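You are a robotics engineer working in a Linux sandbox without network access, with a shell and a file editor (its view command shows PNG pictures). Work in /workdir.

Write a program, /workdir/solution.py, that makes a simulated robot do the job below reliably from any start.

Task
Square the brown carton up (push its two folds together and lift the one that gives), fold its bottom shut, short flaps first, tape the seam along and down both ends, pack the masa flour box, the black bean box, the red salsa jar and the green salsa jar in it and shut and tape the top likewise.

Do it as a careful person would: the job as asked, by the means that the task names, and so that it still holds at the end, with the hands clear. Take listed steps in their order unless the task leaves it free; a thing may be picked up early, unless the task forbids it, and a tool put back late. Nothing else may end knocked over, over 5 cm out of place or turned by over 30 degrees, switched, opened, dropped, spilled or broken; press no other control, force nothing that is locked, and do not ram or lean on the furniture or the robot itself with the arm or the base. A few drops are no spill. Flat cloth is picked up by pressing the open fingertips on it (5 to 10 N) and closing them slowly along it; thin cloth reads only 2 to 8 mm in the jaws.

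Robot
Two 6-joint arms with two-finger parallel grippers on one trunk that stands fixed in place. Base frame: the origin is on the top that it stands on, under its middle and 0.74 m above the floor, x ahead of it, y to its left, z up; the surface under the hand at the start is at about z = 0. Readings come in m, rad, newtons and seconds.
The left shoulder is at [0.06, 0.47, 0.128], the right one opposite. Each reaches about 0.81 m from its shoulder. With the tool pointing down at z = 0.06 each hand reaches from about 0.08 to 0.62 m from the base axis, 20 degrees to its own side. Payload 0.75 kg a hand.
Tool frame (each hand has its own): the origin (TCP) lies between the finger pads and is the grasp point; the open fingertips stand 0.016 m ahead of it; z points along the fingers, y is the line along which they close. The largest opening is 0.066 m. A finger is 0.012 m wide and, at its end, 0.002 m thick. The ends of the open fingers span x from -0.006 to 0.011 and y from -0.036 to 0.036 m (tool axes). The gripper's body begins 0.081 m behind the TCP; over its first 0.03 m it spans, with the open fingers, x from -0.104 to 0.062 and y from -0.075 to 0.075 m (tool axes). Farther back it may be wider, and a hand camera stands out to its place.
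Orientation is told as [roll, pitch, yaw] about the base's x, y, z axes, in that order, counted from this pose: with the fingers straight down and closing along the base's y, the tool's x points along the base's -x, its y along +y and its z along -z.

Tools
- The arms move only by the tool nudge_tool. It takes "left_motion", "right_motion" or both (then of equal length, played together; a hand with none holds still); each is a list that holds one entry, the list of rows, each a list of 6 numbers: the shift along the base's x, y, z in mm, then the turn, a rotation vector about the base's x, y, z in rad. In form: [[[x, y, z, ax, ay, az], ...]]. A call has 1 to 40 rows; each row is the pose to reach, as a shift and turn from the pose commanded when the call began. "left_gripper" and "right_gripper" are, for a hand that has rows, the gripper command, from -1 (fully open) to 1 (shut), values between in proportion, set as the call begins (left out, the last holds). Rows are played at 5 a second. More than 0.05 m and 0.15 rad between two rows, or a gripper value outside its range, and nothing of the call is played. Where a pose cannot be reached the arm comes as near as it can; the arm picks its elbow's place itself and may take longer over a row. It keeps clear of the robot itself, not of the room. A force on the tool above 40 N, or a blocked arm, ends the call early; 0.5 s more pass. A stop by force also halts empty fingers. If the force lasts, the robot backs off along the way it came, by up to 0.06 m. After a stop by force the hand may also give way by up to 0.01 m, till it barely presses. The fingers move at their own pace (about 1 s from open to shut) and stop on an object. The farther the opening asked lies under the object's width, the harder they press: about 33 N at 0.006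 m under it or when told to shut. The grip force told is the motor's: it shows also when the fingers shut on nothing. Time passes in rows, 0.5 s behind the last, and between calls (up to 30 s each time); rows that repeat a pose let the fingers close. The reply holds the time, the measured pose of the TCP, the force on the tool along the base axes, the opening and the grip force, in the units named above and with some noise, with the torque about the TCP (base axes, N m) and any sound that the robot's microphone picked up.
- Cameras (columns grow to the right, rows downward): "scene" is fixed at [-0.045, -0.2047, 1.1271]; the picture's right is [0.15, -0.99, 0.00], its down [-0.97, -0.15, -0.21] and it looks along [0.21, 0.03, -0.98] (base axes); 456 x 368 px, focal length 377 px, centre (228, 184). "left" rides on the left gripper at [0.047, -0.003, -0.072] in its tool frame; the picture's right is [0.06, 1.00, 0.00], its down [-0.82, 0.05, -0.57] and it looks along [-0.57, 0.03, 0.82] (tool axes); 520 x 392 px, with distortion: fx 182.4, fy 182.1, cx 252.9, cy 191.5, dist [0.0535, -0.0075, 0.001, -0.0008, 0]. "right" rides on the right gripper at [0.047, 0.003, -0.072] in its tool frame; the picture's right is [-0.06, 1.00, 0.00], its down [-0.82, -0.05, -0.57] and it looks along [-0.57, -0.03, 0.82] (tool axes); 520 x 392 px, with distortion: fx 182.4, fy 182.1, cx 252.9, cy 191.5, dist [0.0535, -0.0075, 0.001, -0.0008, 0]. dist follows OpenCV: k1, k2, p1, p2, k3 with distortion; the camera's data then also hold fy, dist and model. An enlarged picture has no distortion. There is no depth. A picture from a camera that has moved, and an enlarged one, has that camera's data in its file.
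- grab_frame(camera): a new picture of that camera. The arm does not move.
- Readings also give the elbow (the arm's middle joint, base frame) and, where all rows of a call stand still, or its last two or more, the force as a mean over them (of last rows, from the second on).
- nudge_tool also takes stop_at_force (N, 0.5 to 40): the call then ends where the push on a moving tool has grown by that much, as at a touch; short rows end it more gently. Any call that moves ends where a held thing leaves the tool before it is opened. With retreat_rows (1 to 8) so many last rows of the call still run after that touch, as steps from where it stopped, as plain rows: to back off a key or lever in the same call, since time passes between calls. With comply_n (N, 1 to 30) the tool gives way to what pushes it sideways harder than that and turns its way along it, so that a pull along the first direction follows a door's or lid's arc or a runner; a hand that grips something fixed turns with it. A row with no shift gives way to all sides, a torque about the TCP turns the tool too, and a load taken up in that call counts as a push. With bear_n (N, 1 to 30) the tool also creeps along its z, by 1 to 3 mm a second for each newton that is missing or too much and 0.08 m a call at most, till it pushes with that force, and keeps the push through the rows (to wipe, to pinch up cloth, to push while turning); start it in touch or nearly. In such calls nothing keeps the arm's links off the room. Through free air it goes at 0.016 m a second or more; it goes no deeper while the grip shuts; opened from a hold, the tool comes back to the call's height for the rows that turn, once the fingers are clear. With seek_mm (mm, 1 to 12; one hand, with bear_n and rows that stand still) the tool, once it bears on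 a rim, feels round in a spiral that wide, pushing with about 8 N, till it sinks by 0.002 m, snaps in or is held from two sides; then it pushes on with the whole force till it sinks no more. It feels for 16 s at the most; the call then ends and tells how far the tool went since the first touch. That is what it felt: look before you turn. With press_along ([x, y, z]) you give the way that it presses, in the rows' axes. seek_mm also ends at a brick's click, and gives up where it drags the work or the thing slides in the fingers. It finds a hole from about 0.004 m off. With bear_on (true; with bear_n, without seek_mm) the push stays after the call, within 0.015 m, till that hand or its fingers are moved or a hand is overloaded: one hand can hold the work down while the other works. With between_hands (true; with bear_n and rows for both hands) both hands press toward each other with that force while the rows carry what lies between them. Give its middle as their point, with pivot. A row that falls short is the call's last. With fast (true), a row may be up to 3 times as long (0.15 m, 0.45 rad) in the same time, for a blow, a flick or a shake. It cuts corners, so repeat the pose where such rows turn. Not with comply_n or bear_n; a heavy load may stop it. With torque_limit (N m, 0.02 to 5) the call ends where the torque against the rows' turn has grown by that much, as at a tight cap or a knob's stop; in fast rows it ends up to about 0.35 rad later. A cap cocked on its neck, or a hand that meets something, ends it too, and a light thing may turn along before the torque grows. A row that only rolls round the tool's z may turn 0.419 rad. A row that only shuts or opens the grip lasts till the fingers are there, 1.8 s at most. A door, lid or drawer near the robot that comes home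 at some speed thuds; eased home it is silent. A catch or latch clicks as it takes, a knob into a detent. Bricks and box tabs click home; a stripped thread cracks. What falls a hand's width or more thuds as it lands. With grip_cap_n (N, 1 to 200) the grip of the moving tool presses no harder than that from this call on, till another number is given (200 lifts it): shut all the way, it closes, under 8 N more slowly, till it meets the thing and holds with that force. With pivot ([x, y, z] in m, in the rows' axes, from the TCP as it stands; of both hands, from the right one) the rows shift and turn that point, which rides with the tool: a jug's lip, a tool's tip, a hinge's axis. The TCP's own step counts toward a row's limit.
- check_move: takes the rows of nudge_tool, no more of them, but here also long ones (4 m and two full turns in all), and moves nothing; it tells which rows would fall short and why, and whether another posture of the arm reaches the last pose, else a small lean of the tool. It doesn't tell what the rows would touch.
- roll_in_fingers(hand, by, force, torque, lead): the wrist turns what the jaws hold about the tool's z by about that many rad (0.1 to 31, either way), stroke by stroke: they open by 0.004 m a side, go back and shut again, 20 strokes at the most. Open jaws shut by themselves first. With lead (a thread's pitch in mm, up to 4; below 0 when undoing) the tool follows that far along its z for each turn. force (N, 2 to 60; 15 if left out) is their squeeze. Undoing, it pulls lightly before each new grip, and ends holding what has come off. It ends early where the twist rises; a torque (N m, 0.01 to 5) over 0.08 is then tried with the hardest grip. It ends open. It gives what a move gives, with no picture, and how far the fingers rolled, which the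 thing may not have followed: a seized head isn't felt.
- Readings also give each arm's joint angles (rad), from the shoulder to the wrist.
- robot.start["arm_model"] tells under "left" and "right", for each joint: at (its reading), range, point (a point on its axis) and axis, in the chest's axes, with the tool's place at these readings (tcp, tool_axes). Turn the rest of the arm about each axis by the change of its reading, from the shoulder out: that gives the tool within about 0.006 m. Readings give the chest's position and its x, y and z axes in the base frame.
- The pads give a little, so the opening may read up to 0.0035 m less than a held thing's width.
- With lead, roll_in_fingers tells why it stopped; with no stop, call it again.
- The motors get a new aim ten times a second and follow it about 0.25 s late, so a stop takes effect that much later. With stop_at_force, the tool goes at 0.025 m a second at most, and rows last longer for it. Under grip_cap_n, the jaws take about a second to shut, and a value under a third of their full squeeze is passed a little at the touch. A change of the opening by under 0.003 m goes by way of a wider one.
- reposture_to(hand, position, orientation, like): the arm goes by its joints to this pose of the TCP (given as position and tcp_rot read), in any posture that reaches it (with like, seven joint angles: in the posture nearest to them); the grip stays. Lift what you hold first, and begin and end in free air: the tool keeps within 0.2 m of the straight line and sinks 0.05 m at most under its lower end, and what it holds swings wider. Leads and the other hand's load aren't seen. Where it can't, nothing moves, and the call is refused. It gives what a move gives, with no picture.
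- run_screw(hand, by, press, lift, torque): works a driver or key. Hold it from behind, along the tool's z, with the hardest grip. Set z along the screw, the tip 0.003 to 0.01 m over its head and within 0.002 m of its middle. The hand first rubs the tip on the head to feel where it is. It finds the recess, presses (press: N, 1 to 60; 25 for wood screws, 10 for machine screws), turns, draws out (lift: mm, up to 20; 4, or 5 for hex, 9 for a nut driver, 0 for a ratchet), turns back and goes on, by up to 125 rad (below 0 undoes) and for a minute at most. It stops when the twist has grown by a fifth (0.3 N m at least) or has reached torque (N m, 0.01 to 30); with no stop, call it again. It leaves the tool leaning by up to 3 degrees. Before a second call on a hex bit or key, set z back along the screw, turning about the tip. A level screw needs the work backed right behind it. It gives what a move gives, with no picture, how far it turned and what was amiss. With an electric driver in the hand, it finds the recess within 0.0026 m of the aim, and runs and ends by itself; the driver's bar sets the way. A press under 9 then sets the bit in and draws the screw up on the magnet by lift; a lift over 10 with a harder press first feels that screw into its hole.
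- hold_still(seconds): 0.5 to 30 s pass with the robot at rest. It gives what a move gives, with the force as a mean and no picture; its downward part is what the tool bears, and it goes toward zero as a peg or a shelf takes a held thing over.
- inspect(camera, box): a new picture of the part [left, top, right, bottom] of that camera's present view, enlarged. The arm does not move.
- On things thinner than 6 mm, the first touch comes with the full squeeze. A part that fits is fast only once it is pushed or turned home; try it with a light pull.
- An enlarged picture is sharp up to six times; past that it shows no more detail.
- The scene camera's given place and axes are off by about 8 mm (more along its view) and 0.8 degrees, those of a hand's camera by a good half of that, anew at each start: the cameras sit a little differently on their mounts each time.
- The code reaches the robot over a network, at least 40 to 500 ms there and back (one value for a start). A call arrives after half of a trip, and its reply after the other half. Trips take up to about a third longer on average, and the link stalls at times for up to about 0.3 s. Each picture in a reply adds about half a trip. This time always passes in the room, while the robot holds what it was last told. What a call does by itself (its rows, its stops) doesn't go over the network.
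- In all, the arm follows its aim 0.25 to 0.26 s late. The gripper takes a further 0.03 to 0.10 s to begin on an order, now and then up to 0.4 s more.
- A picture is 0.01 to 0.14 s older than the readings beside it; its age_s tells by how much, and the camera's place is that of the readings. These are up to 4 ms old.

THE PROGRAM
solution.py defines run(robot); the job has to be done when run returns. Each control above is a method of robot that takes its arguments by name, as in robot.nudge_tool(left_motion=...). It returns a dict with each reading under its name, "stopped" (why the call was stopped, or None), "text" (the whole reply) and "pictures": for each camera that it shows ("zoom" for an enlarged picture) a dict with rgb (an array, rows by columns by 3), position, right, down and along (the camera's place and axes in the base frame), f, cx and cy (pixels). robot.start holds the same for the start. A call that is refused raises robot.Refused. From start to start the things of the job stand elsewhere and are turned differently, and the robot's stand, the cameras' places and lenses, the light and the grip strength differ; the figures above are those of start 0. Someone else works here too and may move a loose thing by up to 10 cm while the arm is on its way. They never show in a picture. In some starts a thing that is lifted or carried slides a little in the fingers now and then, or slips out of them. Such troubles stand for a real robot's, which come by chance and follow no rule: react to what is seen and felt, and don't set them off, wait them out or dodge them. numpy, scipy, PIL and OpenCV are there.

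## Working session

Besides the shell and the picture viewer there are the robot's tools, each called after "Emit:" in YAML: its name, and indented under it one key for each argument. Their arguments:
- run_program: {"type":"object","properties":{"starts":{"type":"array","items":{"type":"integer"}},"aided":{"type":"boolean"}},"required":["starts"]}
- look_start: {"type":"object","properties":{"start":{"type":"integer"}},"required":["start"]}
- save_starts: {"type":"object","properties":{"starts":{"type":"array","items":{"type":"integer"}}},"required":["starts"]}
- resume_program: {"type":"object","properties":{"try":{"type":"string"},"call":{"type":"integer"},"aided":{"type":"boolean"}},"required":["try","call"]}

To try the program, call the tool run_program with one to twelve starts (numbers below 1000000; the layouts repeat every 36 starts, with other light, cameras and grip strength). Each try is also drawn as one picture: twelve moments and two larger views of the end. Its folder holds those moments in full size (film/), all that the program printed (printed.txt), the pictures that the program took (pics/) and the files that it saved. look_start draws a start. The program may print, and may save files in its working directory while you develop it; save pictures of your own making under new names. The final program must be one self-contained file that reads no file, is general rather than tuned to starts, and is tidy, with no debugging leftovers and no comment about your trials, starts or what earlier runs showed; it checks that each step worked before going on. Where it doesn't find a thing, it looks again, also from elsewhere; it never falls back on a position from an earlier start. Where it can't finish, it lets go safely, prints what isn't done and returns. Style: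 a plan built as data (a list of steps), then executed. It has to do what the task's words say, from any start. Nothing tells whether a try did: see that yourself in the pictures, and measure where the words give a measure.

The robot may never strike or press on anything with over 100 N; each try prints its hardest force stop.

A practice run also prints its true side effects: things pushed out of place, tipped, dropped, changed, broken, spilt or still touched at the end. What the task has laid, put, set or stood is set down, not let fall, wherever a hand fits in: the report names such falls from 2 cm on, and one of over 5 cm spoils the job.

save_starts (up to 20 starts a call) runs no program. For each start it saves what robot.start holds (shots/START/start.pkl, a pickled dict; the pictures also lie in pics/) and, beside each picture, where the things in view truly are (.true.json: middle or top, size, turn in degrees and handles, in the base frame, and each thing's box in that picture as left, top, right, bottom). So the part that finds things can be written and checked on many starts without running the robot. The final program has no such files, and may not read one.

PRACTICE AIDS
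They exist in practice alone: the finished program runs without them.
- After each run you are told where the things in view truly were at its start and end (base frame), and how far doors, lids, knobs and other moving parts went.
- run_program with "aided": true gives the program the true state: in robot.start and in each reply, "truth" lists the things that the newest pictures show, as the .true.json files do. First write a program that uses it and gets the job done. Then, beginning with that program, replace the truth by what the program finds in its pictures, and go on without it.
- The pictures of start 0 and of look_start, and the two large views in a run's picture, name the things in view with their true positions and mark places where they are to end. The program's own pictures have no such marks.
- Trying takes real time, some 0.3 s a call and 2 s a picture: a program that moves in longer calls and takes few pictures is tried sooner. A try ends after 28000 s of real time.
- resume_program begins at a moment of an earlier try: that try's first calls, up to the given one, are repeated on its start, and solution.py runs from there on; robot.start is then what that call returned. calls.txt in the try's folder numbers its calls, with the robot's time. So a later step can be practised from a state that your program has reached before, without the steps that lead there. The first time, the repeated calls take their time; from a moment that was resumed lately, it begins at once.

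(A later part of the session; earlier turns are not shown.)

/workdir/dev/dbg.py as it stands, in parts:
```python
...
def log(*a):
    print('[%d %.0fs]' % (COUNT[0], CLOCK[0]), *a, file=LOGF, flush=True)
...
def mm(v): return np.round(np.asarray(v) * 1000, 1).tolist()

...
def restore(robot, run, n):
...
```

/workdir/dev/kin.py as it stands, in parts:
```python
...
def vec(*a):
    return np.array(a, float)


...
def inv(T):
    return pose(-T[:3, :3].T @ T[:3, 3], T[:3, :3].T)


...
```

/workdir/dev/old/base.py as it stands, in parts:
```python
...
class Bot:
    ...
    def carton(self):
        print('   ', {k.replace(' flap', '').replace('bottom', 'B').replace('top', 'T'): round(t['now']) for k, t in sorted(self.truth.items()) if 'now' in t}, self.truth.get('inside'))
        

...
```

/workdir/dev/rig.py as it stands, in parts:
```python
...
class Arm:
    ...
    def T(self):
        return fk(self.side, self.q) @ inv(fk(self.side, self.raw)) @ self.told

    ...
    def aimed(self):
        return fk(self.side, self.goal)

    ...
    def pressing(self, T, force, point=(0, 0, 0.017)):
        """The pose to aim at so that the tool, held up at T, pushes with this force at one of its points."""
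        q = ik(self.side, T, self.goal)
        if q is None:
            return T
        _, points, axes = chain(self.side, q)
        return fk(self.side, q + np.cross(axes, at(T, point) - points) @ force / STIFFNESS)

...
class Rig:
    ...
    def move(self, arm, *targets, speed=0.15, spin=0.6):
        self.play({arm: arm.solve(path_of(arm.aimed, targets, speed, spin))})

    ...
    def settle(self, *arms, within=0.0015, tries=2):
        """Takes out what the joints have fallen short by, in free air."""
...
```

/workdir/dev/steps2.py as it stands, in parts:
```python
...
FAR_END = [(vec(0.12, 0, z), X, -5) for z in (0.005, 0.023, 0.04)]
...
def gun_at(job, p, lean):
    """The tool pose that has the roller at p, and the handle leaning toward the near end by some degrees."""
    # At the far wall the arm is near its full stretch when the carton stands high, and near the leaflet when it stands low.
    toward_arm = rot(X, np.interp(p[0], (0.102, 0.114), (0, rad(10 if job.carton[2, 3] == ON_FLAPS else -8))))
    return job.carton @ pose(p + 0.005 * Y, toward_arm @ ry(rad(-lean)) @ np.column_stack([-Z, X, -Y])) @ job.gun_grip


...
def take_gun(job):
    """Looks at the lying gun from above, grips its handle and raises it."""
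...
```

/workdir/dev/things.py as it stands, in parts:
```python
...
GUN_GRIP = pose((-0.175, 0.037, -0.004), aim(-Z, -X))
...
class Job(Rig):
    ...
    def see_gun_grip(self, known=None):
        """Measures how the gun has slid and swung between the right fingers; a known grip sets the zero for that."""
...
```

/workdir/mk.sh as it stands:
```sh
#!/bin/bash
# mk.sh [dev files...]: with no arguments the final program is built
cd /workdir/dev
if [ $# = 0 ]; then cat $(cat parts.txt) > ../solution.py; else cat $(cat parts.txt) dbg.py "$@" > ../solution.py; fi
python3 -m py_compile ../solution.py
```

```bash
cd /workdir && cat dev/things.py
```

```text
# ---- The things ----

MASA, BEANS, RED_JAR, GREEN_JAR = 'masa flour box', 'black bean box', 'red salsa jar', 'green salsa jar'
JARS = (RED_JAR, GREEN_JAR)
GOODS = {MASA: ('yellow', vec(0.085, 0.045, 0.075)), BEANS: ('blue', vec(0.07, 0.04, 0.065)),
         RED_JAR: ('gold', vec(0.054, 0.054, 0.072)), GREEN_JAR: ('gold', vec(0.054, 0.054, 0.072))}
LOOKALIKES = {'card': ('leaflet', 'gun'), 'red or orange': ('leaflet',), 'yellow': JARS, 'gold': (MASA, *JARS), 'blue': ()}

# The carton's frame lies amid its walls, with x along the seam. For each upper flap: the way it folds, how far its
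# crease lies from the middle and above it, and its half width.
FLAPS = {'near': (X, 0.105, 0.047, 0.075), 'far': (-X, 0.105, 0.047, 0.075),
         'right': (Y, 0.075, 0.051, 0.105), 'left': (-Y, 0.075, 0.051, 0.105)}
USUAL_FLAPS = [(0, 0, 0, 0), (50, 50, 0, 0), (85, 85, 45, 0), (87, 87, 45, 45), (90, 90, 90, 90), (-16, -16, -42, -42), (45, 45, -42, -42)]
CARD, FLAP, TOP = 0.0035, 0.075, 0.054
ON_FLAPS, ON_BOTTOM = 0.126, 0.0525
BLANK = block((-0.126, -0.181, 0), (0.126, 0.181, 0.01))[None]

# The gun's frame lies amid its roller, with x away from the handle, y toward the roll, and z up when it lies.
HANDLE, ROLL = block((-0.291, 0.026, -0.017), (-0.156, 0.048, 0.016)), vec(-0.103, 0.062, 0)
GUN = np.array([np.resize(HANDLE, (32, 3)), disc(*ROLL[:2], 0.053, -0.024, 0.024)])
GUN_RED = np.array([np.resize(block((-0.25, 0.0267, -0.017), (-0.166, 0.0473, 0.016)), (32, 3)), disc(*ROLL[:2], 0.037, 0.023, 0.0235)])
GUN_GRIP = pose((-0.175, 0.037, -0.004), aim(-Z, -X))
GUN_BALLS = np.array([(0, 0, 0.018, 0.014), (0, 0, -0.018, 0.014), (-0.04, 0.02, 0, 0.035)]
                     + [(x, 0.037, 0, 0.02) for x in (-0.215, -0.245, -0.275)]
                     + [(*(ROLL + 0.026 * heading(a)), 0.032) for a in np.arange(6) * np.pi / 3])


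def shape_of(name):
    """The shape of one of the goods at (x, y, turn); of a jar, only the lid."""
    size = GOODS[name][1]
    piece = disc(0, 0, 0.0258, size[2] - 0.01, size[2]) if name in JARS else block(size * (-0.5, -0.5, 0), size * (0.5, 0.5, 1))
    return lambda x: at(flat(x), piece[None])


def blank_shape(x):
    return at(flat(x), BLANK)


def gun_shape(x):
    """The lying gun, by the place of its roll."""
    return at(flat(x, 0.03), GUN - ROLL)


def gun_grip_at(x):
    """The tool's pose in the gun's frame after a slide along the handle, a slide across it, a swing and a twist."""
    return pose(GUN_GRIP[:3, 3] + (x[0], 0, x[1]), rz(x[3]) @ ry(x[2]) @ GUN_GRIP[:3, :3])


def tube_shape(x):
    """The carton as it lies on a long wall at (x, y, turn), with its short walls raised by an angle."""
    up = 2 * 0.075 * vec(0, -np.cos(x[3]), np.sin(x[3]))
    folds = np.array([0.105 * Y, 0.105 * Y + up, up - 0.105 * Y, -0.105 * Y]) + CARD * Z
    pieces = [[p + end * half * X + out * np.cross(unit(b - a), X) for p in (a, b) for end in (-1, 1) for out in (0, CARD)]
              for a, b, half in zip(folds, np.roll(folds, -1, 0), (0.122, 0.126, 0.122, 0.126))]
    return at(flat(x), pieces)


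def on_flap(name, angle, radius, out=0.0):
    """A point in the carton's frame, this far along a flap that is folded in by some degrees, and this far outside it."""
    d, half, height, _ = FLAPS[name]
    c, s = np.cos(rad(angle)), np.sin(rad(angle))
    return height * Z - half * d + radius * (c * Z + s * d) + out * (s * Z - c * d)


def carton_shape(x, level):
    """The standing carton at (x, y, turn) with its middle at this level; then its shear and its upper flaps' angles."""
    pieces = []
    for (name, (d, half, height, width)), angle in zip(FLAPS.items(), x[4:]):
        ends = [side * np.cross(Z, d) for side in (-1, 1)]
        pieces.append([end * (width + CARD) + z * Z - (half + out) * d for end in ends for z in (-level, height) for out in (0, CARD)])
        pieces.append([end * width + on_flap(name, angle, r, out) for end in ends for r in (0, FLAP) for out in (0, CARD)])
    if level == ON_BOTTOM:
        pieces.append(block((-0.105, -0.075, -level), (0.105, 0.075, -0.045)))
    return at(flat(x, level), np.array(pieces) @ np.array([[1, 0, 0], [x[3], 1, 0], [0, 0, 1]]))


SPOT = vec(0.228, 0.015, rad(23))
REST = {'left': vec(-0.55, -0.55, 1.95, 0, 1.55, 0), 'right': vec(0.35, -0.75, 2.1, 0, 1.6, 0)}
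# Places from which a hand looks down on the table.
STATIONS = (('left', vec(0.27, 0.08, 0.3)), ('right', vec(0.27, -0.3, 0.3)), ('left', vec(0.42, 0.45, 0.3)),
            ('left', vec(0.17, 0.12, 0.26)), ('right', vec(0.2, -0.15, 0.26)), ('right', vec(0.35, -0.15, 0.3)))


class Job(Rig):
    """The robot together with what it knows of the things on the table."""

    def __init__(self, robot):
        super().__init__(robot)
        self.places, self.pieces, self.packed, self.stuck = {}, {}, [], set()
        self.blank = self.tube = self.carton = self.flaps = None
        self.gun_home = self.gun_grip = self.gun_seen = self.gun_zero = None
        self.pressed = False

    def note(self, name, place, pieces, box, size):
        self.places[name], self.pieces[name], self.boxes[name] = place, pieces, (box, vec(*size))

    def forget(self, *names):
        for name in names:
            self.pieces.pop(name, None)
            self.boxes.pop(name, None)

    def sight(self, views, colour, without=()):
        return Sight(views, colour, [self.pieces[n] for n in LOOKALIKES[colour] if n in self.pieces and n not in without])

    def rest(self):
        for arm in sorted(self.arms.values(), key=lambda arm: -arm.T[2, 3]):
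            self.travel(arm, REST[arm.side])

    def watch(self, arm, target):
        """Takes a free hand to where its camera looks down on a place from the arm's own side."""
        for turn in (0, -0.3, 0.3, -0.6, 0.6):
            eye = vec(*target[:2], 0.35) + 0.25 * heading(bearing(SHOULDER[arm.side] - target) + turn)
            R = sighting(target - eye, 0, 0.4)
            q = ik(arm.side, pose(eye - R @ self.mounts[arm.side][:3, 3], R))
            if margin(q) > 0.1 and self.space(arm).gaps(q).min() > 0.02:
                return self.travel(arm, q, gap=OPEN)

    def search(self, what, near, find, arms=None):
        """Gathers views, from the stations nearest to a place first, until `find` is content with them."""
        sides = [arm.side for arm in arms or self.arms.values()]
        for side in sides:
            self.travel(self.arms[side], REST[side])
        region = corners((0.22, -0.1, 0.03), vec(0.26, 0.45, 0.03))
        views = [self.look('scene', np.vstack([region, corners(near, 0.1)]))]
        for side, p in sorted((s for s in STATIONS if s[0] in sides), key=lambda station: np.linalg.norm(station[1] - near)):
            self.travel(self.arms[side], pose(p, DOWN), gap=OPEN)
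            views.append(self.look(side, corners(p * (1, 1, 0), vec(0.3, 0.6, 0))))
            self.travel(self.arms[side], REST[side])
            if find(views):
                return
        raise Trouble('%s could not be found' % what)

    # The goods

    def note_good(self, name, x):
        size = GOODS[name][1]
        box = (0, 0, size[2] / 2 - 0.022, 0.027) if name in JARS else (*size / 2, 0)
        self.note(name, flat(x), shape_of(name)(x), flat(x, size[2] / 2), box)

    def in_carton(self, x):
        return bool(self.packed) and (abs(at(inv(self.carton), (x[0], x[1], 0))[:2]) < (0.105, 0.075)).all()

    def find_goods(self, views):
        """Finds all goods that are not packed yet; False if one is missing."""
        for names in ((BEANS,), (MASA,), JARS):
            names = [name for name in names if name not in self.packed]
            if not names:
                continue
            (colour, size), shape = GOODS[names[0]], shape_of(names[0])
            sight, found = self.sight(views, colour, JARS), []
            for x in sight.search(shape, size[2], size[0], [0] if names[0] in JARS else np.arange(6) * np.pi / 6):
                if sight.match(shape(x)) > 0.6 and not self.in_carton(x) and all(np.hypot(*(x - y)[:2]) > 0.04 for y in found):
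                    found.append(x)
            if len(found) < len(names):
                return False
            reds = Sight(views, 'red')
            found = sorted(found[:len(names)], key=lambda x: -sum(
                (m.clip(0) * view.outline(disc(x[0], x[1], 0.027, 0, 0.06)[None])).sum() for view, m in zip(views, reds.maps)))
            for name, x in zip(names, found):
                self.note_good(name, x)
        return True

    def survey_goods(self, near):
        self.search('one of the goods', near, self.find_goods)

    def see_good(self, arm, name):
        """Measures one of the goods from the hand above it; False if it is not where it was."""
        (colour, size), shape, place = GOODS[name], shape_of(name), self.places[name]
        view = self.look(arm.side, corners(at(place, size[2] * Z), vec(0.07, 0.07, 0)))
        for views in ([view], [view, None]):
            sight = self.sight([v or self.look('scene', corners(place[:3, 3], 0.1)) for v in views], colour, [name])
            x = sight.fit(shape, ground(place), (0.008, 0.008, 0.15))
            if sight.match(shape(x)) > 0.8 and apart(flat(x), place)[0] < 0.03:
                self.note_good(name, x)
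                return True
        return False

    def see_packed(self, name, foot):
        """Looks whether one of the goods stands in the carton with its foot about here."""
        (colour, size), top = GOODS[name], foot + GOODS[name][1][2] * Z

        def shape(x):
            return shape_of(name)(x).clip((-9, -9, size[2] - 0.01)) + foot[2] * Z

        sight = self.sight([self.look('scene', corners(top, 0.08))], colour, [name])
        x = sight.fit(shape, (*foot[:2], ground(self.carton)[2]), (0.005, 0.005, 0.1))
        if sight.match(shape(x)) < 0.3 or np.hypot(*(x - foot)[:2]) > 0.025:
            return False
        self.packed.append(name)
        self.pieces[name] = shape_of(name)(x) + foot[2] * Z
        return True

    # The gun

    def note_gun(self, G):
        self.note('gun', G, at(G, GUN), G @ pose((-0.073, 0.052, 0)), (0.086, 0.064, 0.029, 0))
        self.boxes['handle'] = (G @ pose(HANDLE.mean(0)), vec(*np.ptp(HANDLE, axis=0) / 2, 0))

    def find_gun(self, views):
        sight = self.sight(views, 'red or orange')
        for x in sight.search(gun_shape, 0.054, 0.09, np.arange(18) * np.pi / 9):
            if sight.match(gun_shape(x)) > 0.6 and sight.match(gun_shape(x)[:1]) > 0.4:
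                self.note_gun(flat(x, 0.03) @ pose(-ROLL))
                return True
        return False

    def see_gun(self):
        """Measures the lying gun from the right hand above it; False if it is not about where it was."""
        around = self.pieces['gun'].reshape(-1, 3)
        around = around + 0.04 * np.sign(around - around.mean(0))
        sight = self.sight([self.look(name, around) for name in ('right', 'scene')], 'red or orange')
        x = sight.fit(gun_shape, ground(self.places['gun'] @ pose(ROLL)), (0.01, 0.01, 0.08))
        if sight.match(gun_shape(x)) < 0.5 or sight.match(gun_shape(x)[:1]) < 0.7:
            return False
        self.note_gun(flat(x, 0.03) @ pose(-ROLL))
        return True

    def see_gun_grip(self, known=None):
        """Measures how the gun has slid and swung between the right fingers; a known grip sets the zero for that."""
        arm = self.right
        view = self.look('right', at(arm.T, corners((0, 0, 0.02), 0.2)))
        sight = Sight([view], 'red')
        sight.maps[0] += sight.maps[0].clip(0) - view.evidence('red or orange').clip(0)

        def shape(x):
            return at(arm.T @ inv(gun_grip_at(x)), GUN_RED + vec(x[4], 0)[:, None, None] * Y)

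        starts = [np.zeros(5)] if known is not None else [self.gun_seen + (0, 0, swing, 0, 0) for swing in (0, -0.15, 0.15)]
        fits = (sight.fit(shape, start, (0.004, 0.003, 0.05, 0.02, 0.001)) for start in starts)
        x = next((x for x in fits if sight.match(shape(x)) > 0.8), None)
        if x is None:
            raise Trouble('the tape gun does not sit well in the hand')
        if known is not None:
            self.gun_zero = x[:4] - known
        self.gun_seen, self.gun_grip = x, gun_grip_at(x[:4] - self.gun_zero)
        arm.load = np.c_[at(inv(self.gun_grip), GUN_BALLS[:, :3]), GUN_BALLS[:, 3]]

    # The carton

    def carton_views(self, pieces, watchers):
        """Views of the carton from the scene camera and both hands, of which these go to watch it first."""
        points = pieces.reshape(-1, 3)
        middle = (points.min(0) + points.max(0)) / 2
        for arm in sorted(watchers, key=lambda arm: -arm.T[2, 3]):
            self.watch(arm, middle)
        around = points + 0.045 * np.sign(points - middle)
        return [self.look(name, around) for name in ('scene', *(arm.side for arm in watchers))]

    def still_there(self, arm, name):
        """Looks whether the carton is where it was last seen."""
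        pieces = self.pieces[name]
        around = corners(pieces.mean((0, 1)), 0.25)
        return self.sight([self.look(camera, around) for camera in ('scene', arm.side)], 'card').match(pieces) > 0.7

    def find_blank(self, views):
        sight = self.sight(views, 'card')
        for x in sight.search(blank_shape, 0.01, 0.2, np.arange(-4, 4) * np.pi / 8)[:1]:
            if sight.match(blank_shape(x)) > 0.75:
                self.blank = vec(x[0], x[1], wrap(2 * x[2]) / 2)
                self.note('carton', flat(self.blank), blank_shape(x), flat(x), (0.126, 0.181, 0.011, 0))
                return True
        return False

    def note_tube(self, x):
        self.tube = vec(*x)
        lean = 0.075 * np.cos(x[3])
        self.note('carton', flat(x), tube_shape(x), flat(x) @ pose((0, -lean, 0)), (0.126, 0.108 + abs(lean), 0.007 + 0.15 * np.sin(x[3]), 0))

    def find_tube(self, views, guess):
        sight = self.sight(views, 'card')
        x = max((sight.fit(tube_shape, guess + (0, dy, 0, 0), (0.015, 0.015, 0.1, 0.15)) for dy in (0, -0.05)),
                key=lambda x: sight.score(tube_shape(x)))
        if sight.match(tube_shape(x)) < 0.75 or not rad(55) < x[3] < rad(125):
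            return False
        self.note_tube(x)
        return True

    def note_carton(self, place, flaps):
        """The standing carton's frame, and its upper flaps' angles in the order of FLAPS."""
        self.carton, self.flaps = place, dict(zip(FLAPS, flaps))
        pieces = carton_shape((*ground(place), 0, *flaps), place[2, 3])
        own = at(inv(place), pieces.reshape(-1, 3))
        self.note('carton', place, pieces, place @ pose((own.max(0) + own.min(0)) / 2), (*np.ptp(own, axis=0) / 2, 0))

    def see_carton(self, watchers=None):
        """Measures the standing carton and its upper flaps, beginning with what is expected of them."""
        level, start = self.carton[2, 3], vec(*ground(self.carton), 0, *self.flaps.values())
        sight = self.sight(self.carton_views(self.pieces['carton'], self.arms.values() if watchers is None else watchers), 'card')

        def shape(x):
            return carton_shape(np.minimum(x, 93), level)

        for reach in (0.015, 0.05):
            place = sight.fit(lambda y: shape((*y, *start[3:])), start[:3], (reach, reach, 6 * reach))
            usual = max(USUAL_FLAPS, key=lambda flaps: sight.score(shape((*place, 0, *flaps))))
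            fits = [sight.fit(shape, (*place, 0, *flaps), (0.005, 0.005, 0.03, 0.04, 15, 15, 15, 15), vec(0, 0, 0, 1, 1, 1, 1, 1) * 0.3)
                    for flaps in [start[4:]] + [usual] * bool(abs(usual - start[4:]).max() > 15)]
            x = max(fits, key=lambda x: sight.score(shape(x)))
            if sight.match(shape(x)) > 0.8:
                return self.note_carton(flat(x, level), np.minimum(x[4:], 93))
        raise Trouble('the carton does not stand as it should')
```

```bash
cd /workdir && cat dev/steps.py
```

```text
# ---- Hand poses at the work ----

def slant(d, dip):
    """Tool axes with the fingers along the level direction d, dipped by some degrees, and closing level."""
    c, s = np.cos(rad(dip)), np.sin(rad(dip))
    return aim(c * d - s * Z, -s * d - c * Z)


def tips(p, R):
    """The tool pose that has p midway between the fingertips."""
    return pose(p - R @ vec(0.0035, 0, 0.017), R)


def finger(p, R, d, gap=OPEN):
    """The tool pose that has the tip of the finger on the side of d at p."""
    return tips(p - R[:, 1] * np.sign(R[:, 1] @ d) * (gap / 2 + 0.001), R)


def on_wall(p, R, d):
    """The tool pose whose fingertips touch a wall at p with their leading corners, coming along d."""
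    return tips(p - d * 0.005 * abs(R[:, 0] @ d), R)


def clamp(job, middle, axis, half, turns, force=0.0):
    """Poses of both hands that hold the carton between them along an axis that points to the left."""
    pair = []
    for arm, d, R in zip((job.left, job.right), (-axis, axis), turns):
        pair.append(arm.pressing(on_wall(middle - d * half, R, d), force * d))
    return pair


# ---- Clearing the table and packing ----

PARKS = [SHOULDER['left'] * (1, 1, 0) + 0.38 * heading(a) for a in (0.46, 0.2, -0.06, -0.32)]
# Where each of the goods goes in the carton, and the side that the hand camera is on then.
SEATS = {MASA: (-0.05, -0.021, -X), BEANS: (0.052, -0.019, -X), RED_JAR: (-0.044, 0.039, Y), GREEN_JAR: (0.044, 0.039, Y)}


def best_grip(job, arm, name, depths, tilts):
    """The grip on one of the goods, as a tool pose in its frame, that leaves the most room; and that room."""
    space, place, options = job.space(arm, (name, 'table')), job.places[name], [(-1, None)]
    for turn in np.arange(0, 2 * np.pi, np.pi / 12 if name in JARS else np.pi):
        for depth in depths:
            for tilt in tilts:
                grip = pose((0, 0, GOODS[name][1][2] - depth), rz(turn) @ DOWN @ ry(-tilt))
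                joints = [ik(arm.side, shift(place @ grip, up * Z)) for up in (0, 0.075)]
                if min(margin(q) for q in joints) > 0.12 and min(q[2] for q in joints) > 0.4:
                    room = min(0.008, *(space.gaps(q).min() for q in joints))
                    options.append((room - 0.012 * tilt - 0.2 * (depths[0] - depth) - 0.001 * abs(joints[0][5]), grip))
    return max(options, key=lambda option: option[0])


def pick(job, arm, name, depths, tilts):
    """Looks at one of the goods from above and grips it; returns the grip."""
    size = GOODS[name][1]
    for _ in range(3):
        before, grip = job.places[name], best_grip(job, arm, name, depths, tilts)[1]
        if grip is None:
            raise Trouble('the %s is out of reach' % name)
        job.travel(arm, shift(before @ grip, 0.075 * Z), before @ grip, gap=OPEN)
        if not job.see_good(arm, name):
            job.survey_goods(before[:3, 3])
            raise Trouble('the %s is no longer where it was' % name)
        if name in JARS:
            job.places[name][:3, :3] = before[:3, :3]
        if apart(job.places[name], before)[0] < 0.012:
            break
    hold = arm.took = job.places[name] @ grip
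    job.move(arm, shift(hold, 0.045 * Z))
    job.settle(arm)
    job.move(arm, hold, speed=0.08)
    if arm.T[2, 3] - hold[2, 3] > 0.008:
        raise Trouble('the fingers came down on something by the %s' % name)
    job.grip(arm, 0)
    check_held(arm, name)
    job.forget(name)
    hull = [(x * (size[0] / 2 - 0.024), 0, z, 0.03) for x in (-1, 1) for z in (0.026, size[2] - 0.022)]
    arm.load = np.array([(*at(inv(grip), ball[:3]), ball[3]) for ball in hull])
    arm.holds, arm.burden = name, vec(0, 0, 0.03, 0.2)
    return grip


def check_held(arm, name):
    if abs(arm.gap + 0.002 - GOODS[name][1][1]) > 0.007:
        raise Trouble('the %s is not between the fingers' % name)


def release(job, arm, gap):
    arm.holds, arm.load, arm.burden = None, None, np.zeros(4)
    job.grip(arm, gap)


def carry(job, arm, name, to):
    """Sets one of the goods down elsewhere, carrying it low."""
    grip = pick(job, arm, name, (0.02, 0.004), (0, 0.25, 0.5))
    place = pose(to, rz(bearing(to - SHOULDER[arm.side]) - bearing(-grip[:3, 0])))
    job.move(arm, shift(arm.aimed, 0.02 * Z), speed=0.08)
    job.travel(arm, shift(place @ grip, 0.02 * Z), place @ grip)
    check_held(arm, name)
    job.move(arm, place @ grip, speed=0.05)
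    release(job, arm, OPEN)
    job.note_good(name, ground(place))
    job.move(arm, shift(place @ grip, 0.075 * Z))
    if not job.see_good(arm, name):
        raise Trouble('the %s does not stand where it was put' % name)


def survey(job):
    """Finds the goods, the tape gun and the flat carton."""
    job.search('one of the things', vec(0.27, -0.1, 0), lambda views: len(views) > 2 and
               job.find_goods(views) and job.find_gun(views) and job.find_blank(views))
    del job.boxes['unseen things']


def clear_table(job):
    """Parks the goods at the left; the right hand first passes over what the left one cannot reach."""
    def room(p, but=None):
        return min(np.linalg.norm(job.places[name][:3, 3] - p) for name in GOODS if name != but)

    def rating(arm, name):
        return best_grip(job, arm, name, (0.02, 0.004), (0, 0.25, 0.5))[0]

    for _ in range(2 * len(GOODS)):
        waiting = [name for name in GOODS if job.places[name][0, 3] < 0.3 or job.places[name][1, 3] < 0.31]
        if not waiting:
            return
        job.travel(job.right, REST['right'])
        name = max(waiting, key=lambda name: rating(job.left, name) + 0.03 * job.places[name][1, 3])
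        if rating(job.left, name) < -0.02:
            name = max(waiting, key=lambda name: rating(job.right, name))
            job.travel(job.left, REST['left'])
            between = [vec(x, y, 0) for x in (0.22, 0.17, 0.27) for y in (0.02, 0.06, -0.02)]
            carry(job, job.right, name, max(between, key=lambda p: min(room(p, name), 0.13)))
            job.travel(job.right, REST['right'])
        carry(job, job.left, name, max(PARKS, key=lambda p: min(room(p, name), 0.085)))
    raise Trouble('the table could not be cleared')


def pack(job, name):
    """Lowers one of the goods into its seat in the carton, and looks that it stands there."""
    arm, (x, y, side), (colour, size) = job.left, SEATS[name], GOODS[name]
    job.watch(job.right, job.carton[:3, 3])
    grip = pick(job, arm, name, (0.002,), (0,))
    C = job.carton
    seat = pose(at(C, (x, y, size[2] - 0.047)), C[:3, :3] @ aim(-Z, side))
    way = [pose(at(C, (0.6 * x, 0.1, 0.195)), rot(C[:3, 0], rad(-15)) @ seat[:3, :3]),
           shift(seat, 0.105 * Z + 0.02 * C[:3, 1]), shift(seat, 0.08 * Z)]
    job.move(arm, shift(arm.aimed, 0.1 * Z), speed=0.1)
    job.travel(arm, *way, seat)
    job.move(arm, *way[1:], speed=0.1)
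    job.settle(arm)
    check_held(arm, name)
    job.move(arm, seat, speed=0.06)
    if arm.T[2, 3] - seat[2, 3] > 0.025:
        job.move(arm, *way[::-1], speed=0.1)
        raise Trouble('the %s does not go down into the carton' % name)
    release(job, arm, size[1] + 0.005)
    job.move(arm, *way[::-1])
    job.watch(arm, C[:3, 3])
    if not job.see_packed(name, at(C, (x, y, -0.045))):
        raise Trouble('the %s does not stand in the carton' % name)


# ---- Making up the carton ----

BLANK_SPOT = vec(0.215, 0.06, 0)


def slide_path(job, start, goal):
    """Places (x, y, turn) through which the flat carton can slide without meeting anything."""
    posts = [(0, 0, 0.058)] + [(*at(job.places['gun'], ball[:3])[:2], ball[3] + 0.004) for ball in GUN_BALLS]
    sheet = job.boxes['leaflet'][0]
    posts += [(*at(sheet, (x, 0.133 / -sheet[2, 1], -0.03))[:2], 0.02) for x in np.linspace(-0.21, 0.21, 8)]
    posts, weights = np.array(posts), np.r_[30, [8] * len(GUN_BALLS), [30] * 8]
    n = int(np.linalg.norm((goal - start) * (1, 1, 0.25)) / 0.025) + 2

    def misfit(x):
        way = np.vstack([start, x.reshape(-1, 3), goal])
        out = [np.diff(way, axis=0) * (1, 1, 0.25), np.diff(way, 2, axis=0) * (1, 1, 0.25)]
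        for place in way[1:-1]:
            d = abs(at(inv(flat(place)), posts * (1, 1, 0)))[:, :2] - (0.126, 0.181)
            out.append((np.linalg.norm(d.clip(0), axis=1) + d.max(1).clip(None, 0) - posts[:, 2]).clip(None, 0) * weights)
        return np.concatenate([part.ravel() for part in out])

    t = np.linspace(0, 1, n + 1)[1:-1, None]
    first = start + (goal - start) * t ** (0.4, 1.3, 1)
    return np.vstack([start, least_squares(misfit, first.ravel(), max_nfev=40).x.reshape(-1, 3), goal])


def slide_to_middle(job):
    """Presses the right fingertips on the flat carton and draws it in front of the robot, looking after each stretch."""
    arm = job.right
    for _ in range(7):
        if not job.find_blank(job.carton_views(job.pieces['carton'], [] if job.blank[1] < -0.1 else job.arms.values())):
            job.search('the flat carton', job.places['carton'][:3, 3], job.find_blank)
        if (abs(job.blank - BLANK_SPOT) < (0.015, 0.03, 0.15)).all():
            return
        touch = tips(vec(0, np.interp(job.blank[1], (-0.3, 0), (0.09, -0.05)), 0.0105), aim(-Z, -Y))
        way = [x for x in slide_path(job, job.blank, BLANK_SPOT)[:10] if (flat(x) @ touch)[1, 3] < 0.04]
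        poses = [flat(x) @ touch for x in way]
        job.travel(job.left, REST['left'])
        job.travel(arm, shift(poses[0], 0.06 * Z), *poses, gap=OPEN)
        if not job.still_there(arm, 'carton'):
            job.rest()
            continue
        job.move(arm, shift(poses[0], 0.01 * Z), arm.pressing(poses[0], -8 * Z), speed=0.06)
        job.move(arm, *[arm.pressing(T, -8 * Z + 3 * unit(T[:3, 3] - S[:3, 3])) for S, T in zip(poses, poses[1:])], speed=0.07)
        job.move(arm, shift(arm.T, 0.05 * Z), speed=0.08)
        job.blank = way[-1]
        job.note('carton', flat(way[-1]), blank_shape(way[-1]), flat(way[-1]), (0.126, 0.181, 0.011, 0))
        job.travel(arm, REST['right'])
    raise Trouble('the flat carton did not slide into place')


def square_up(job):
    """Pushes the two folds together with a fingertip each, lifts the right one, and bends the creases past square."""
    left, right = job.left, job.right
    for low_left, low_right in ((0.003, 0.009), (0.002, 0.0075), (0.004, 0.0105), (0.003, 0.009)):
        B = flat(job.blank)
        f, s = B[:3, 0], B[:3, 1]
        turns = [aim(d * np.cos(rad(dip)) - Z * np.sin(rad(dip)), -f) for d, dip in ((-s, 45), (s, 60))]
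        errors = np.zeros(2)

        def at_left(y, z):
            return finger(at(B, (0, y, z + errors[0])), turns[0], s, 0.012)

        def at_right(y, z):
            return finger(at(B, (0, y, z + errors[1])), turns[1], -s)

        def on_arc(angle, radius):
            return at_right(-0.03 - radius * np.cos(rad(angle)), 0.0037 + radius * np.sin(rad(angle)))

        def outside(z):
            return at_left(0.195, z), at_right(-0.195, z)

        job.travel_both([outside(0.04), outside(0)], (0.012, OPEN))
        job.move_both(outside(0.008), speed=0.08)
        job.settle(left, right)
        job.move_both([arm.pressing(T, -7 * Z) for arm, T in zip((left, right), outside(-0.002))], speed=0.03)
        errors += [arm.T[2, 3] - T[2, 3] for arm, T in zip((left, right), outside(0.0007))]
        job.move_both(outside(0.008), (at_left(0.19, low_left), at_right(-0.19, low_right)), speed=0.03)
        job.settle(left, right, within=0.0007, tries=3)
        job.move_both((at_left(0.176, low_left), at_right(-0.175, low_right)), speed=0.03)
        arc = [on_arc(*a) for a in ((8, 0.145), (14, 0.145), (20, 0.145), (26, 0.145), (35, 0.145), (45, 0.145), (60, 0.143),
                                    (70, 0.14), (80, 0.134), (88, 0.12), (93, 0.113))]
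        job.move(right, *arc, speed=0.05)
        guess = vec(*at(B, 0.075 * Y)[:2], job.blank[2], np.pi / 2)
        if job.find_tube(job.carton_views(tube_shape(guess), []) + [job.look(side, tube_shape(guess)) for side in SIDES], guess):
            break
        job.move(right, *arc[::-1], at_right(-0.18, 0.009), speed=0.06)
        job.move_both(outside(0.012), outside(0.06), speed=0.06)
        slide_to_middle(job)
    else:
        raise Trouble('the fold does not give')
    job.move(left, shift(left.aimed, 0.12 * s + 0.015 * Z))
    beyond = [shift(on_arc(a, 0.15 - 0.036 / np.sin(rad(a))), -0.003 * s) for a in (105, 115, 125)]
    job.move(right, *beyond, speed=0.05)
    job.move(right, *beyond[1::-1], on_arc(90, 0.14), on_arc(70, 0.17), on_arc(50, 0.19), speed=0.08)
    job.note_tube(guess - (0, 0.03, 0, 0.12))


def stand_up(job):
    """Holds the tube by its short walls and stands it on its top flaps."""
    if not job.find_tube(job.carton_views(job.pieces['carton'], job.arms.values()), job.tube):
        raise Trouble('the carton is not open')
    T, angle = flat(job.tube), job.tube[3]
    middle, yaw = at(T, CARD * Z + 0.075 * vec(0, -np.cos(angle), np.sin(angle))), job.tube[2] + np.pi / 2
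    spot, across = vec(*SPOT[:2], ON_FLAPS), rad(80)

    def held(p, yaw, roll, half=0.106, force=6):
        u = heading(yaw)
        Q = rot(u, rad(roll))
        return clamp(job, p + 0.035 * Q[:, 2], u, half, [Q @ aim(d, -Z) for d in (-u, u)], force)

    way = [held(middle + 0.02 * Z, yaw, 0, 0.145, 0), held(middle, yaw, 0, 0.13, 0), held(middle, yaw, 0),
           held(middle + 0.07 * Z, yaw, 0), *[held(spot + 0.045 * Z, across, roll) for roll in (30, 60, 90)],
           held(spot, across, 90), held(spot, across, 90, 0.145, 0)]
    job.travel_both(way)
    job.move_both(way[1])
    job.settle(job.left, job.right)
    job.move_both(way[2], speed=0.04)
    job.move_both(*way[3:-2], speed=0.1)
    job.move_both(*way[-2:], speed=0.05)
    job.note_carton(pose(spot, rz(across)), (0, 0, 0, 0))


def crease_short_flaps(job):
    """Folds the short flaps right in once, from both sides, so that they stay half shut."""
    C = job.carton

    def pushed(angle, dip):
        return [C @ tips(on_flap(name, angle, 0.05, 0.005), slant(FLAPS[name][0], dip)) for name in ('far', 'near')]

    way = [pushed(-40, 25)] + [pushed(angle, 35 + 0.2 * angle) for angle in np.linspace(-10, 105, 9)]
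    job.travel_both([[shift(T, -0.02 * T[:3, 2]) for T in way[0]]] + way)
    job.move_both(*way, speed=0.08)
    job.move_both(*way[::-1])
    job.note_carton(C, (50, 50, 0, 0))


def turn_to_spot(job):
    """Holds the standing carton by its short walls and turns its seam away from the robot."""
    start, goal = ground(job.carton), SPOT

    def held(t, up=0.0, half=0.106, force=6):
        x = start + (goal - start) * t
        u = heading(x[2])
        turns = [rz(rad(35) * t) @ rot(u, np.pi / 2) @ aim(d, -Z) for d in (-u, u)]
        return clamp(job, vec(x[0], x[1], ON_FLAPS + 0.005 + up), u, half, turns, force)

    way = [held(0, 0, 0.135, 0), held(0), *[held(t, 0.012) for t in np.linspace(0, 1, 7)], held(1), held(1, 0, 0.13, 0)]
    job.travel_both(way)
    job.move_both(way[1], speed=0.04)
    job.move_both(*way[2:-2], speed=0.1)
    job.move_both(*way[-2:], speed=0.05)
    job.note_carton(flat(SPOT, ON_FLAPS), job.flaps.values())
```

```bash
cd /workdir && cat dev/steps2.py
```

```text
def turn_over(job):
    """Holds the carton by its long walls and turns it onto its taped bottom."""
    C = job.carton
    s = C[:3, 1]

    def held(level, roll, dip, half=0.076, force=8):
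        turns = [rot(s, rad(roll + lead)) @ aim(d, Z) @ ry(rad(-dip)) for d, lead in ((-s, 25), (s, 0))]
        return clamp(job, vec(*C[:2, 3], level) - 0.012 * rot(s, rad(roll))[:, 2], s, half, turns, force)

    way = [held(ON_FLAPS, 0, 15, 0.11, 0), held(ON_FLAPS, 0, 15), *[held(0.185, roll, 0) for roll in range(0, 181, 30)],
           held(0.085, 180, -15), held(ON_BOTTOM - 0.003, 180, -15), held(ON_BOTTOM, 180, -15, 0.1, 0)]
    job.travel_both(way)
    job.settle(job.left, job.right)
    job.move_both(way[1], speed=0.04)
    job.move_both(*way[2:-2], speed=0.1)
    job.move_both(*way[-2:], speed=0.05)
    job.note_carton(flat(ground(C), ON_BOTTOM), (0, 0, 0, 0))
    job.stuck = set()


def spread(job, names):
    """Bends two facing flaps outward, so that they leave room for the hand."""
    C = job.carton
    back, tilts, end = (Y, (15, 22), -90) if 'left' in names else (-X, (0, 15), -52)

    def pushed(angle, up=0.0):
        return [C @ tips(on_flap(name, angle, 0.058, -0.006) + up * Z, aim(rot(np.cross(FLAPS[name][0], Z), rad(tilt)) @ -Z, back))
                for name, tilt in zip(names, tilts)]

    way = [pushed(20, 0.04)] + [pushed(angle) for angle in np.linspace(20, end, 8)]
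    job.travel_both(way)
    job.settle(job.left, job.right)
    job.move_both(*way[1:], speed=0.06)
    job.move_both(*way[-2:2:-1], way[0])
    job.note_carton(C, [0.4 * end if name in names else angle for name, angle in job.flaps.items()])


def open_wide(job):
    """Bends all four top flaps outward."""
    job.see_carton()
    for names, least in ((('left', 'right'), -25), (('far', 'near'), -6)):
        if max(job.flaps[name] for name in names) > least:
            job.rest()
            spread(job, names)
    job.see_carton()
    if max(job.flaps['left'], job.flaps['right']) > -25:
        raise Trouble('the long flaps do not stay open')


# ---- Shutting ----

def fold_short_flaps(job):
    """Folds a short flap in with a finger of each hand; the left hand then holds both down."""
    left, right, C = job.left, job.right, job.carton
    if job.flaps['right'] > 30:
        return

    def far(angle, up=0.0):
        radius, y = np.interp(angle, (15, 55), (0.06, 0.069)), np.interp(angle, (15, 42), (0.01, 0.02))
        return C @ finger(on_flap('far', angle, radius, 0.001) + (0, y, up - 0.001), slant(-Y, 90), X)

    def near(angle, up=0.0):
        radius, spin = np.interp(angle, (-10, 40), (0.058, 0.035)), np.interp(angle, (-40, 10), (-22, 0))
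        return C @ finger(on_flap('near', angle, radius, 0.001) + (0, -0.038, up - 0.001), slant(heading(rad(90 + spin)), 90), X)

    angles = [(-42, -45), (-25, -27), (-10, -10), (15, 10), (42, 35)]
    angles = [a for a in angles if a[0] > min(job.flaps['far'], job.flaps['near']) - 36] or angles[-1:]
    way = [(far(angles[0][0], 0.04), near(angles[0][1] - 5, 0.05))] + [(far(a), near(b)) for a, b in angles]
    # The first stroke breaks the creases; in the second, easier one the fingers slide to their places.
    way += [(far(55), near(55)), (far(70), near(75, -0.002)), (far(82), near(96, -0.006)), (far(90, -0.014), near(96, -0.008))] * 2
    job.travel_both(way)
    job.settle(left, right)
    job.move_both(way[1], speed=0.05)
    if max(arm.T[2, 3] - T[2, 3] for arm, T in zip((left, right), way[1])) > 0.008:
        raise Trouble('a finger came down on a short flap')
    job.move_both(*way[2:], speed=0.05)
    job.move(right, near(55), shift(near(35, 0.045), -0.012 * C[:3, 0]))
    job.move(left, far(90, -0.03), speed=0.05)
    if left.T[2, 3] > far(90, 0.005)[2, 3]:
        raise Trouble('the short flaps are not shut')
    job.note_carton(C, (90, 90, job.flaps['right'], job.flaps['left']))
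    job.pressed = True


def fold_long_flaps(job):
    """Folds the right flap over the short ones; the right hand then straddles that edge while the left flap is folded."""
    left, right, C = job.left, job.right, job.carton

    def pushed(name, angle, radius, dip, x):
        return C @ tips(on_flap(name, angle, radius, 0.004) + (x, 0, -0.001), slant(FLAPS[name][0], dip))

    def sweep(name):
        return np.linspace(max(job.flaps[name] - 28, -72), 100, 14)

    def astride(spin, tilt, up=0.0):
        d = rz(rad(-spin)) @ -X
        R = rot(np.cross(d, Z), rad(tilt)) @ rz(rad(-spin)) @ slant(Y, 90)
        return C @ finger(vec(-0.024, -0.024, TOP + up), R, d)

    def held_down(poses, force):
        return [right.pressing(T, -force * Z) for T in poses]

    way = [pushed('right', angle, np.interp(angle, (45, 90), (0.062, 0.051)), 18, 0.01) for angle in sweep('right')]
    upright = [pushed('right', 90, 0.051, dip, 0.01) for dip in (18, 42, 66, 90)]
    upright += [astride(spin, tilt) for spin, tilt in ((10, -4), (40, -4), (75, -4), (90, 5), (90, 36))]
    job.travel(right, shift(way[0], -0.02 * C[:3, 1]), *way, *upright, gap=OPEN)
    job.move(right, *way, *held_down(upright[:1], 10), speed=0.06)
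    if right.T[2, 3] - upright[0][2, 3] > 0.015:
        raise Trouble('the right flap is not shut')
    job.note_carton(C, (90, 90, 90, job.flaps['left']))
    if job.pressed:
        job.move(left, shift(left.aimed, 0.06 * Z), shift(left.aimed, 0.125 * Z + 0.03 * C[:3, 1]))
        job.pressed = False
    way = [pushed('left', angle, 0.062, 61, -0.02) for angle in sweep('left')]
    beside = shift(way[0], 0.02 * C[:3, 1])
    job.travel(left, shift(beside, 0.06 * Z + 0.05 * C[:3, 1]), beside, *way, gap=OPEN)
    job.move(right, *held_down(upright, 8), *held_down(upright[-1:], 13), speed=0.08, spin=0.5)
    job.move(left, shift(beside, 0.05 * Z), beside, speed=0.1)
    job.move(left, *way, speed=0.06)
    job.move(left, *way[:-8:-2], shift(way[-7], 0.04 * Z + 0.04 * C[:3, 1]))
    job.move(right, *[shift(astride(90, 36, up), -out * C[:3, 1]) for up, out in ((0.015, 0.003), (0.045, 0.02), (0.075, 0.06))], speed=0.08)
    job.note_carton(C, (87, 87, 48, 48))


def hold_seam(job):
    """Presses the long flaps shut with the left hand, and looks that they are."""
    if job.pressed:
        return
    job.see_carton()
    if min(job.flaps['near'], job.flaps['far']) < 65 or min(job.flaps.values()) < 25:
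        raise Trouble('a flap stands open')
    press_seam(job, -0.055)
    job.see_carton([job.right])
    if min(job.flaps.values()) < 70 or abs(at(inv(job.carton), job.left.T[:3, 3])[1]) > 0.018:
        raise Trouble('the long flaps are not shut')


def press_seam(job, x):
    """Presses the two left fingertips on the long flaps, one on each side of the seam."""
    arm, C = job.left, job.carton
    R = aim(rot(Y, rad(-7)) @ -Z, X) if x < 0 else aim(-Z, -X)
    aside = FLAP / 2 * (np.sin(rad(job.flaps['right'])) - np.sin(rad(job.flaps['left'])))
    way = [C @ tips(vec(x, y, TOP + up), rot(X, rad(-tilt)) @ R) for y, up, tilt in ((aside, 0.07, 16), (aside, 0.045, 9), (0, -0.001, 0))]
    job.travel(arm, *way, gap=OPEN)
    job.settle(arm)
    job.move(arm, way[1], arm.pressing(way[2], -16 * Z), speed=0.06)
    if abs(arm.T[2, 3] - way[2][2, 3]) > 0.01:
        raise Trouble('the long flaps are not shut')
    job.note_carton(C, (90, 90, 90, 90))
    job.pressed = True


def leave_seam(job):
    arm, start = job.left, job.left.T
    job.move(arm, shift(start, 0.01 * Z), speed=0.05)
    job.move(arm, *[shift(start, job.carton[:3, :3] @ by) for by in ((0, 0.01, 0.04), (0.018, 0.07, 0.055), (0.03, 0.18, 0.08))])
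    job.pressed = False


# ---- Taping ----

# Where the roller lands, in the carton's frame; the way that the card faces there; how the handle leans.
FAR_END = [(vec(0.12, 0, z), X, -5) for z in (0.005, 0.023, 0.04)]
SEAM = [(vec(x, 0, 0.066), Z, np.interp(x, (-0.1, 0.02, 0.1), (30, -5, 5))) for x in 0.09625 - 0.0175 * np.arange(12)]
NEAR_END = [(vec(-0.12, 0, z), -X, 75) for z in (0.04, 0.023, 0.005)]


def gun_at(job, p, lean):
    """The tool pose that has the roller at p, and the handle leaning toward the near end by some degrees."""
    # At the far wall the arm is near its full stretch when the carton stands high, and near the leaflet when it stands low.
    toward_arm = rot(X, np.interp(p[0], (0.102, 0.114), (0, rad(10 if job.carton[2, 3] == ON_FLAPS else -8))))
    return job.carton @ pose(p + 0.005 * Y, toward_arm @ ry(rad(-lean)) @ np.column_stack([-Z, X, -Y])) @ job.gun_grip


def gun_way(job, G):
    """Tool poses that tip the lying gun up over its roller's edge and bring it, hanging, beside the carton."""
    edge = pose(at(G, (0.012, 0, -0.029)))
    way = [shift(edge, up * Z) @ pose(0, rot(G[:3, 1], rad(angle))) @ inv(edge) @ G @ job.gun_grip
           for angle, up in ((0, 0), (15, 0.002), (30, 0.002), (45, 0.003), (60, 0.01))]
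    beside = gun_at(job, vec(0.02, -0.15, 0.15 - job.carton[2, 3]), 0)
    return way + [shift(blend(way[-1], beside, 0.25), 0.015 * Z), beside]


def take_gun(job):
    """Looks at the lying gun from above, grips its handle and raises it."""
    arm = job.right
    job.gun_grip = GUN_GRIP
    for _ in range(4):
        G = job.places['gun']
        job.travel(arm, shift(G @ GUN_GRIP, 0.08 * Z), *gun_way(job, G), gap=0.05)
        if not job.see_gun():
            job.search('the tape gun', G[:3, 3], job.find_gun, [arm])
        elif apart(job.places['gun'] @ GUN_GRIP, G @ GUN_GRIP)[0] < 0.012:
            break
    G = job.places['gun']
    job.gun_home = G if job.gun_home is None else job.gun_home
    way = gun_way(job, G)
    job.move(arm, shift(way[0], 0.04 * Z))
    job.settle(arm)
    job.move(arm, way[0], speed=0.08)
    job.grip(arm, 0)
    check_gun(job)
    job.see_gun_grip(vec(*(at(inv(G), arm.T[:3, 3]) - GUN_GRIP[:3, 3])[::2], 0, 0))
    job.forget('gun', 'handle')
    arm.holds, arm.burden = 'gun', vec(-0.06, 0, 0, 0.3)
    job.move(arm, *way[1:5], speed=0.1)
    arm.burden = vec(-0.06, 0, 0, 0.45)
    job.move(arm, *way[5:])


def check_gun(job):
    if abs(job.right.gap - 0.022) > 0.005:
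        raise Trouble('the tape gun is not between the fingers')


def dab(job, p, normal, lean):
    """Presses the roller down on one place until tape is heard to come off the roll; False if it never is."""
    arm, along = job.right, np.cross(normal, Y)
    for force, aside, ahead in ((5, 0, 0), (7, 0, 0.004), (7, -0.007, -0.004), (7, 0.007, 0)):
        force += 2 * normal[2]
        spot, roller = p + aside * Y + ahead * along, inv(job.gun_grip)[:3, 3]
        off = gun_at(job, spot + 0.007 * normal, lean)
        on = arm.pressing(gun_at(job, spot - 0.001 * force * normal[0] * X, lean), -force * job.carton[:3, :3] @ normal, roller)
        job.move(arm, off, on, on, off, speed=0.06, spin=0.4)
        check_gun(job)
        if 'rip' in job.heard:
            return True
        job.see_gun_grip()
    return False


def lay(job, places, may_miss):
    """Sticks the tape down on a row of places."""
    for p, normal, lean in places:
        if tuple(p) in job.stuck:
            job.move(job.right, gun_at(job, p + 0.009 * normal, lean), speed=0.06, spin=0.4)
        elif dab(job, p, normal, lean):
            job.stuck.add(tuple(p))
    if sum(tuple(p) not in job.stuck for p, _, _ in places) > may_miss:
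        raise Trouble('the tape does not stick')


def tape(job):
    """Lays one strip up the far wall, along the seam and down the near wall, and tears it off."""
    arm = job.right

    def guide(*stops, speed=0.06):
        job.see_gun_grip()
        job.move(arm, *[gun_at(job, vec(x, y, z), lean) for x, y, z, lean in stops], speed=speed, spin=0.5)

    guide((0.06, -0.13, 0.08, 0), (0.125, -0.04, 0.08, 8), (0.135, 0, 0.06, 3), (0.132, 0, 0.005, -5), speed=0.1)
    job.settle(arm, within=0.003, tries=1)
    lay(job, FAR_END, 1)
    guide((0.127, 0, 0.058, 0), (0.12, 0, 0.077, 5), (0.098, 0, 0.076, 5))
    lay(job, SEAM[:5], 1)
    leave_seam(job)
    job.see_gun_grip()
    lay(job, SEAM[5:], 1)
    press_seam(job, 0.05)
    guide((-0.1, 0, 0.075, 35), (-0.127, 0, 0.073, 55), (-0.128, 0, 0.045, 75))
    lay(job, NEAR_END, 1)
    guide((-0.135, 0, 0.003, 65), (-0.145, 0, 0.003, 30), (-0.16, 0, 0.003, 15), (-0.16, -0.12, 0.05, 15))
    if 'snap' not in job.heard:
        raise Trouble('the tape was not heard to part')
    guide((-0.1, -0.15, 0.06, 10), speed=0.1)
    leave_seam(job)
    job.see_carton([job.left])
    if min(job.flaps.values()) < 70:
        job.stuck = set()
        raise Trouble('the tape does not hold the flaps')


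def put_gun_back(job):
    """Lays the gun down where it was taken from."""
    arm = job.right
    if arm.holds:
        job.travel(arm, *gun_way(job, job.gun_home)[:3:-1])
        job.see_gun_grip()
        way = gun_way(job, shift(job.gun_home, 0.001 * Z))
        job.move(arm, *way[:3:-1])
        arm.burden = vec(-0.06, 0, 0, 0.3)
        job.move(arm, *way[3::-1], speed=0.08)
        release(job, arm, 0.05)
        job.note_gun(job.gun_home)
        job.move(arm, shift(way[0], 0.08 * Z))
    if not job.see_gun() or apart(job.places['gun'], job.gun_home)[0] > 0.035:
        raise Trouble('the tape gun does not lie in its place')
```

```bash
cd /workdir && cat > dev/go.py <<'EOF'


def run(robot):
    job, _ = restore(robot, '072_start17', 217)
    GUN_GRIP[:3, 3] = (-0.178, 0.037, -0.0105)
    take_gun(job)
    arm = job.right
    log('EXP squeeze', arm.squeeze, arm.gap)
    def guide(*stops, speed=0.06):
        job.see_gun_grip()
        job.move(arm, *[gun_at(job, vec(x, y, z), lean) for x, y, z, lean in stops], speed=speed, spin=0.5)
    guide((0.06, -0.13, 0.08, 0), (0.125, -0.04, 0.08, 8), (0.135, 0, 0.06, 3), (0.132, 0, 0.005, -5), speed=0.1)
    job.settle(arm, within=0.003, tries=1)
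    variants = [(-5, 0.005, 0), (-5, 0.005, 0.006), (-15, 0.005, 0.006), (-15, 0.01, 0.01), (-22, 0.01, 0.01)]
    for (p, normal, _) in FAR_END:
        for lean, deep, down in variants:
            job.see_gun_grip()
            try:
                F = lambda f: job.carton[:3, :3] @ f
                roller = inv(job.gun_grip)[:3, 3]
                on = arm.pressing(gun_at(job, p - deep * X + down / 2 * Z, lean), F(-5 * X), roller)
                on2 = arm.pressing(gun_at(job, p - deep * X - down / 2 * Z, lean), F(-5 * X - 400 * down * Z), roller)
                off = gun_at(job, p + 0.007 * X + down / 2 * Z, lean)
                job.move(arm, off, speed=0.06)
                job.move(arm, on, on2, on2, speed=0.04, spin=0.7); h = job.heard
                job.see_gun_grip()
                r = inv(job.carton) @ arm.T @ inv(job.gun_grip)
                log('EXP', p[2], (lean, deep, down), 'rip' in h, 'roller', mm(r[:3, 3]), 'lean %.1f' % np.degrees(np.arcsin(r[0, 0])), 'gap %.1f' % (arm.gap * 1000), 'twist %.1f' % np.degrees(job.gun_seen[3] - job.gun_zero[3]), mm(arm.T[:3, 3] - arm.aimed[:3, 3]))
                job.move(arm, off, speed=0.06)
                if 'rip' in h + job.heard: break
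            except Trouble as e:
                log('EXP', (lean, deep), e)
EOF
./mk.sh go.py; cat lg.sh
```

```text
#!/bin/bash
# lg.sh run-glob [grep pattern] : log of a dev run
for d in $(ls -d /workdir/runs/$1*); do echo "== $d"; grep -E "${2:-SEE|STAGE|PRINT|!!|~~}" $d/log.txt | sed -e 's/backW=[0-9]* //; s/leftW=[0-9]* //; s/rightW=[0-9]*//; s/handle (-234, 37, 0)~//; s/centre (-141, 55, 0)~//; s/dev_run\///; s/  */ /g; s/, /,/g' | cut -c1-${3:-200}; done
```

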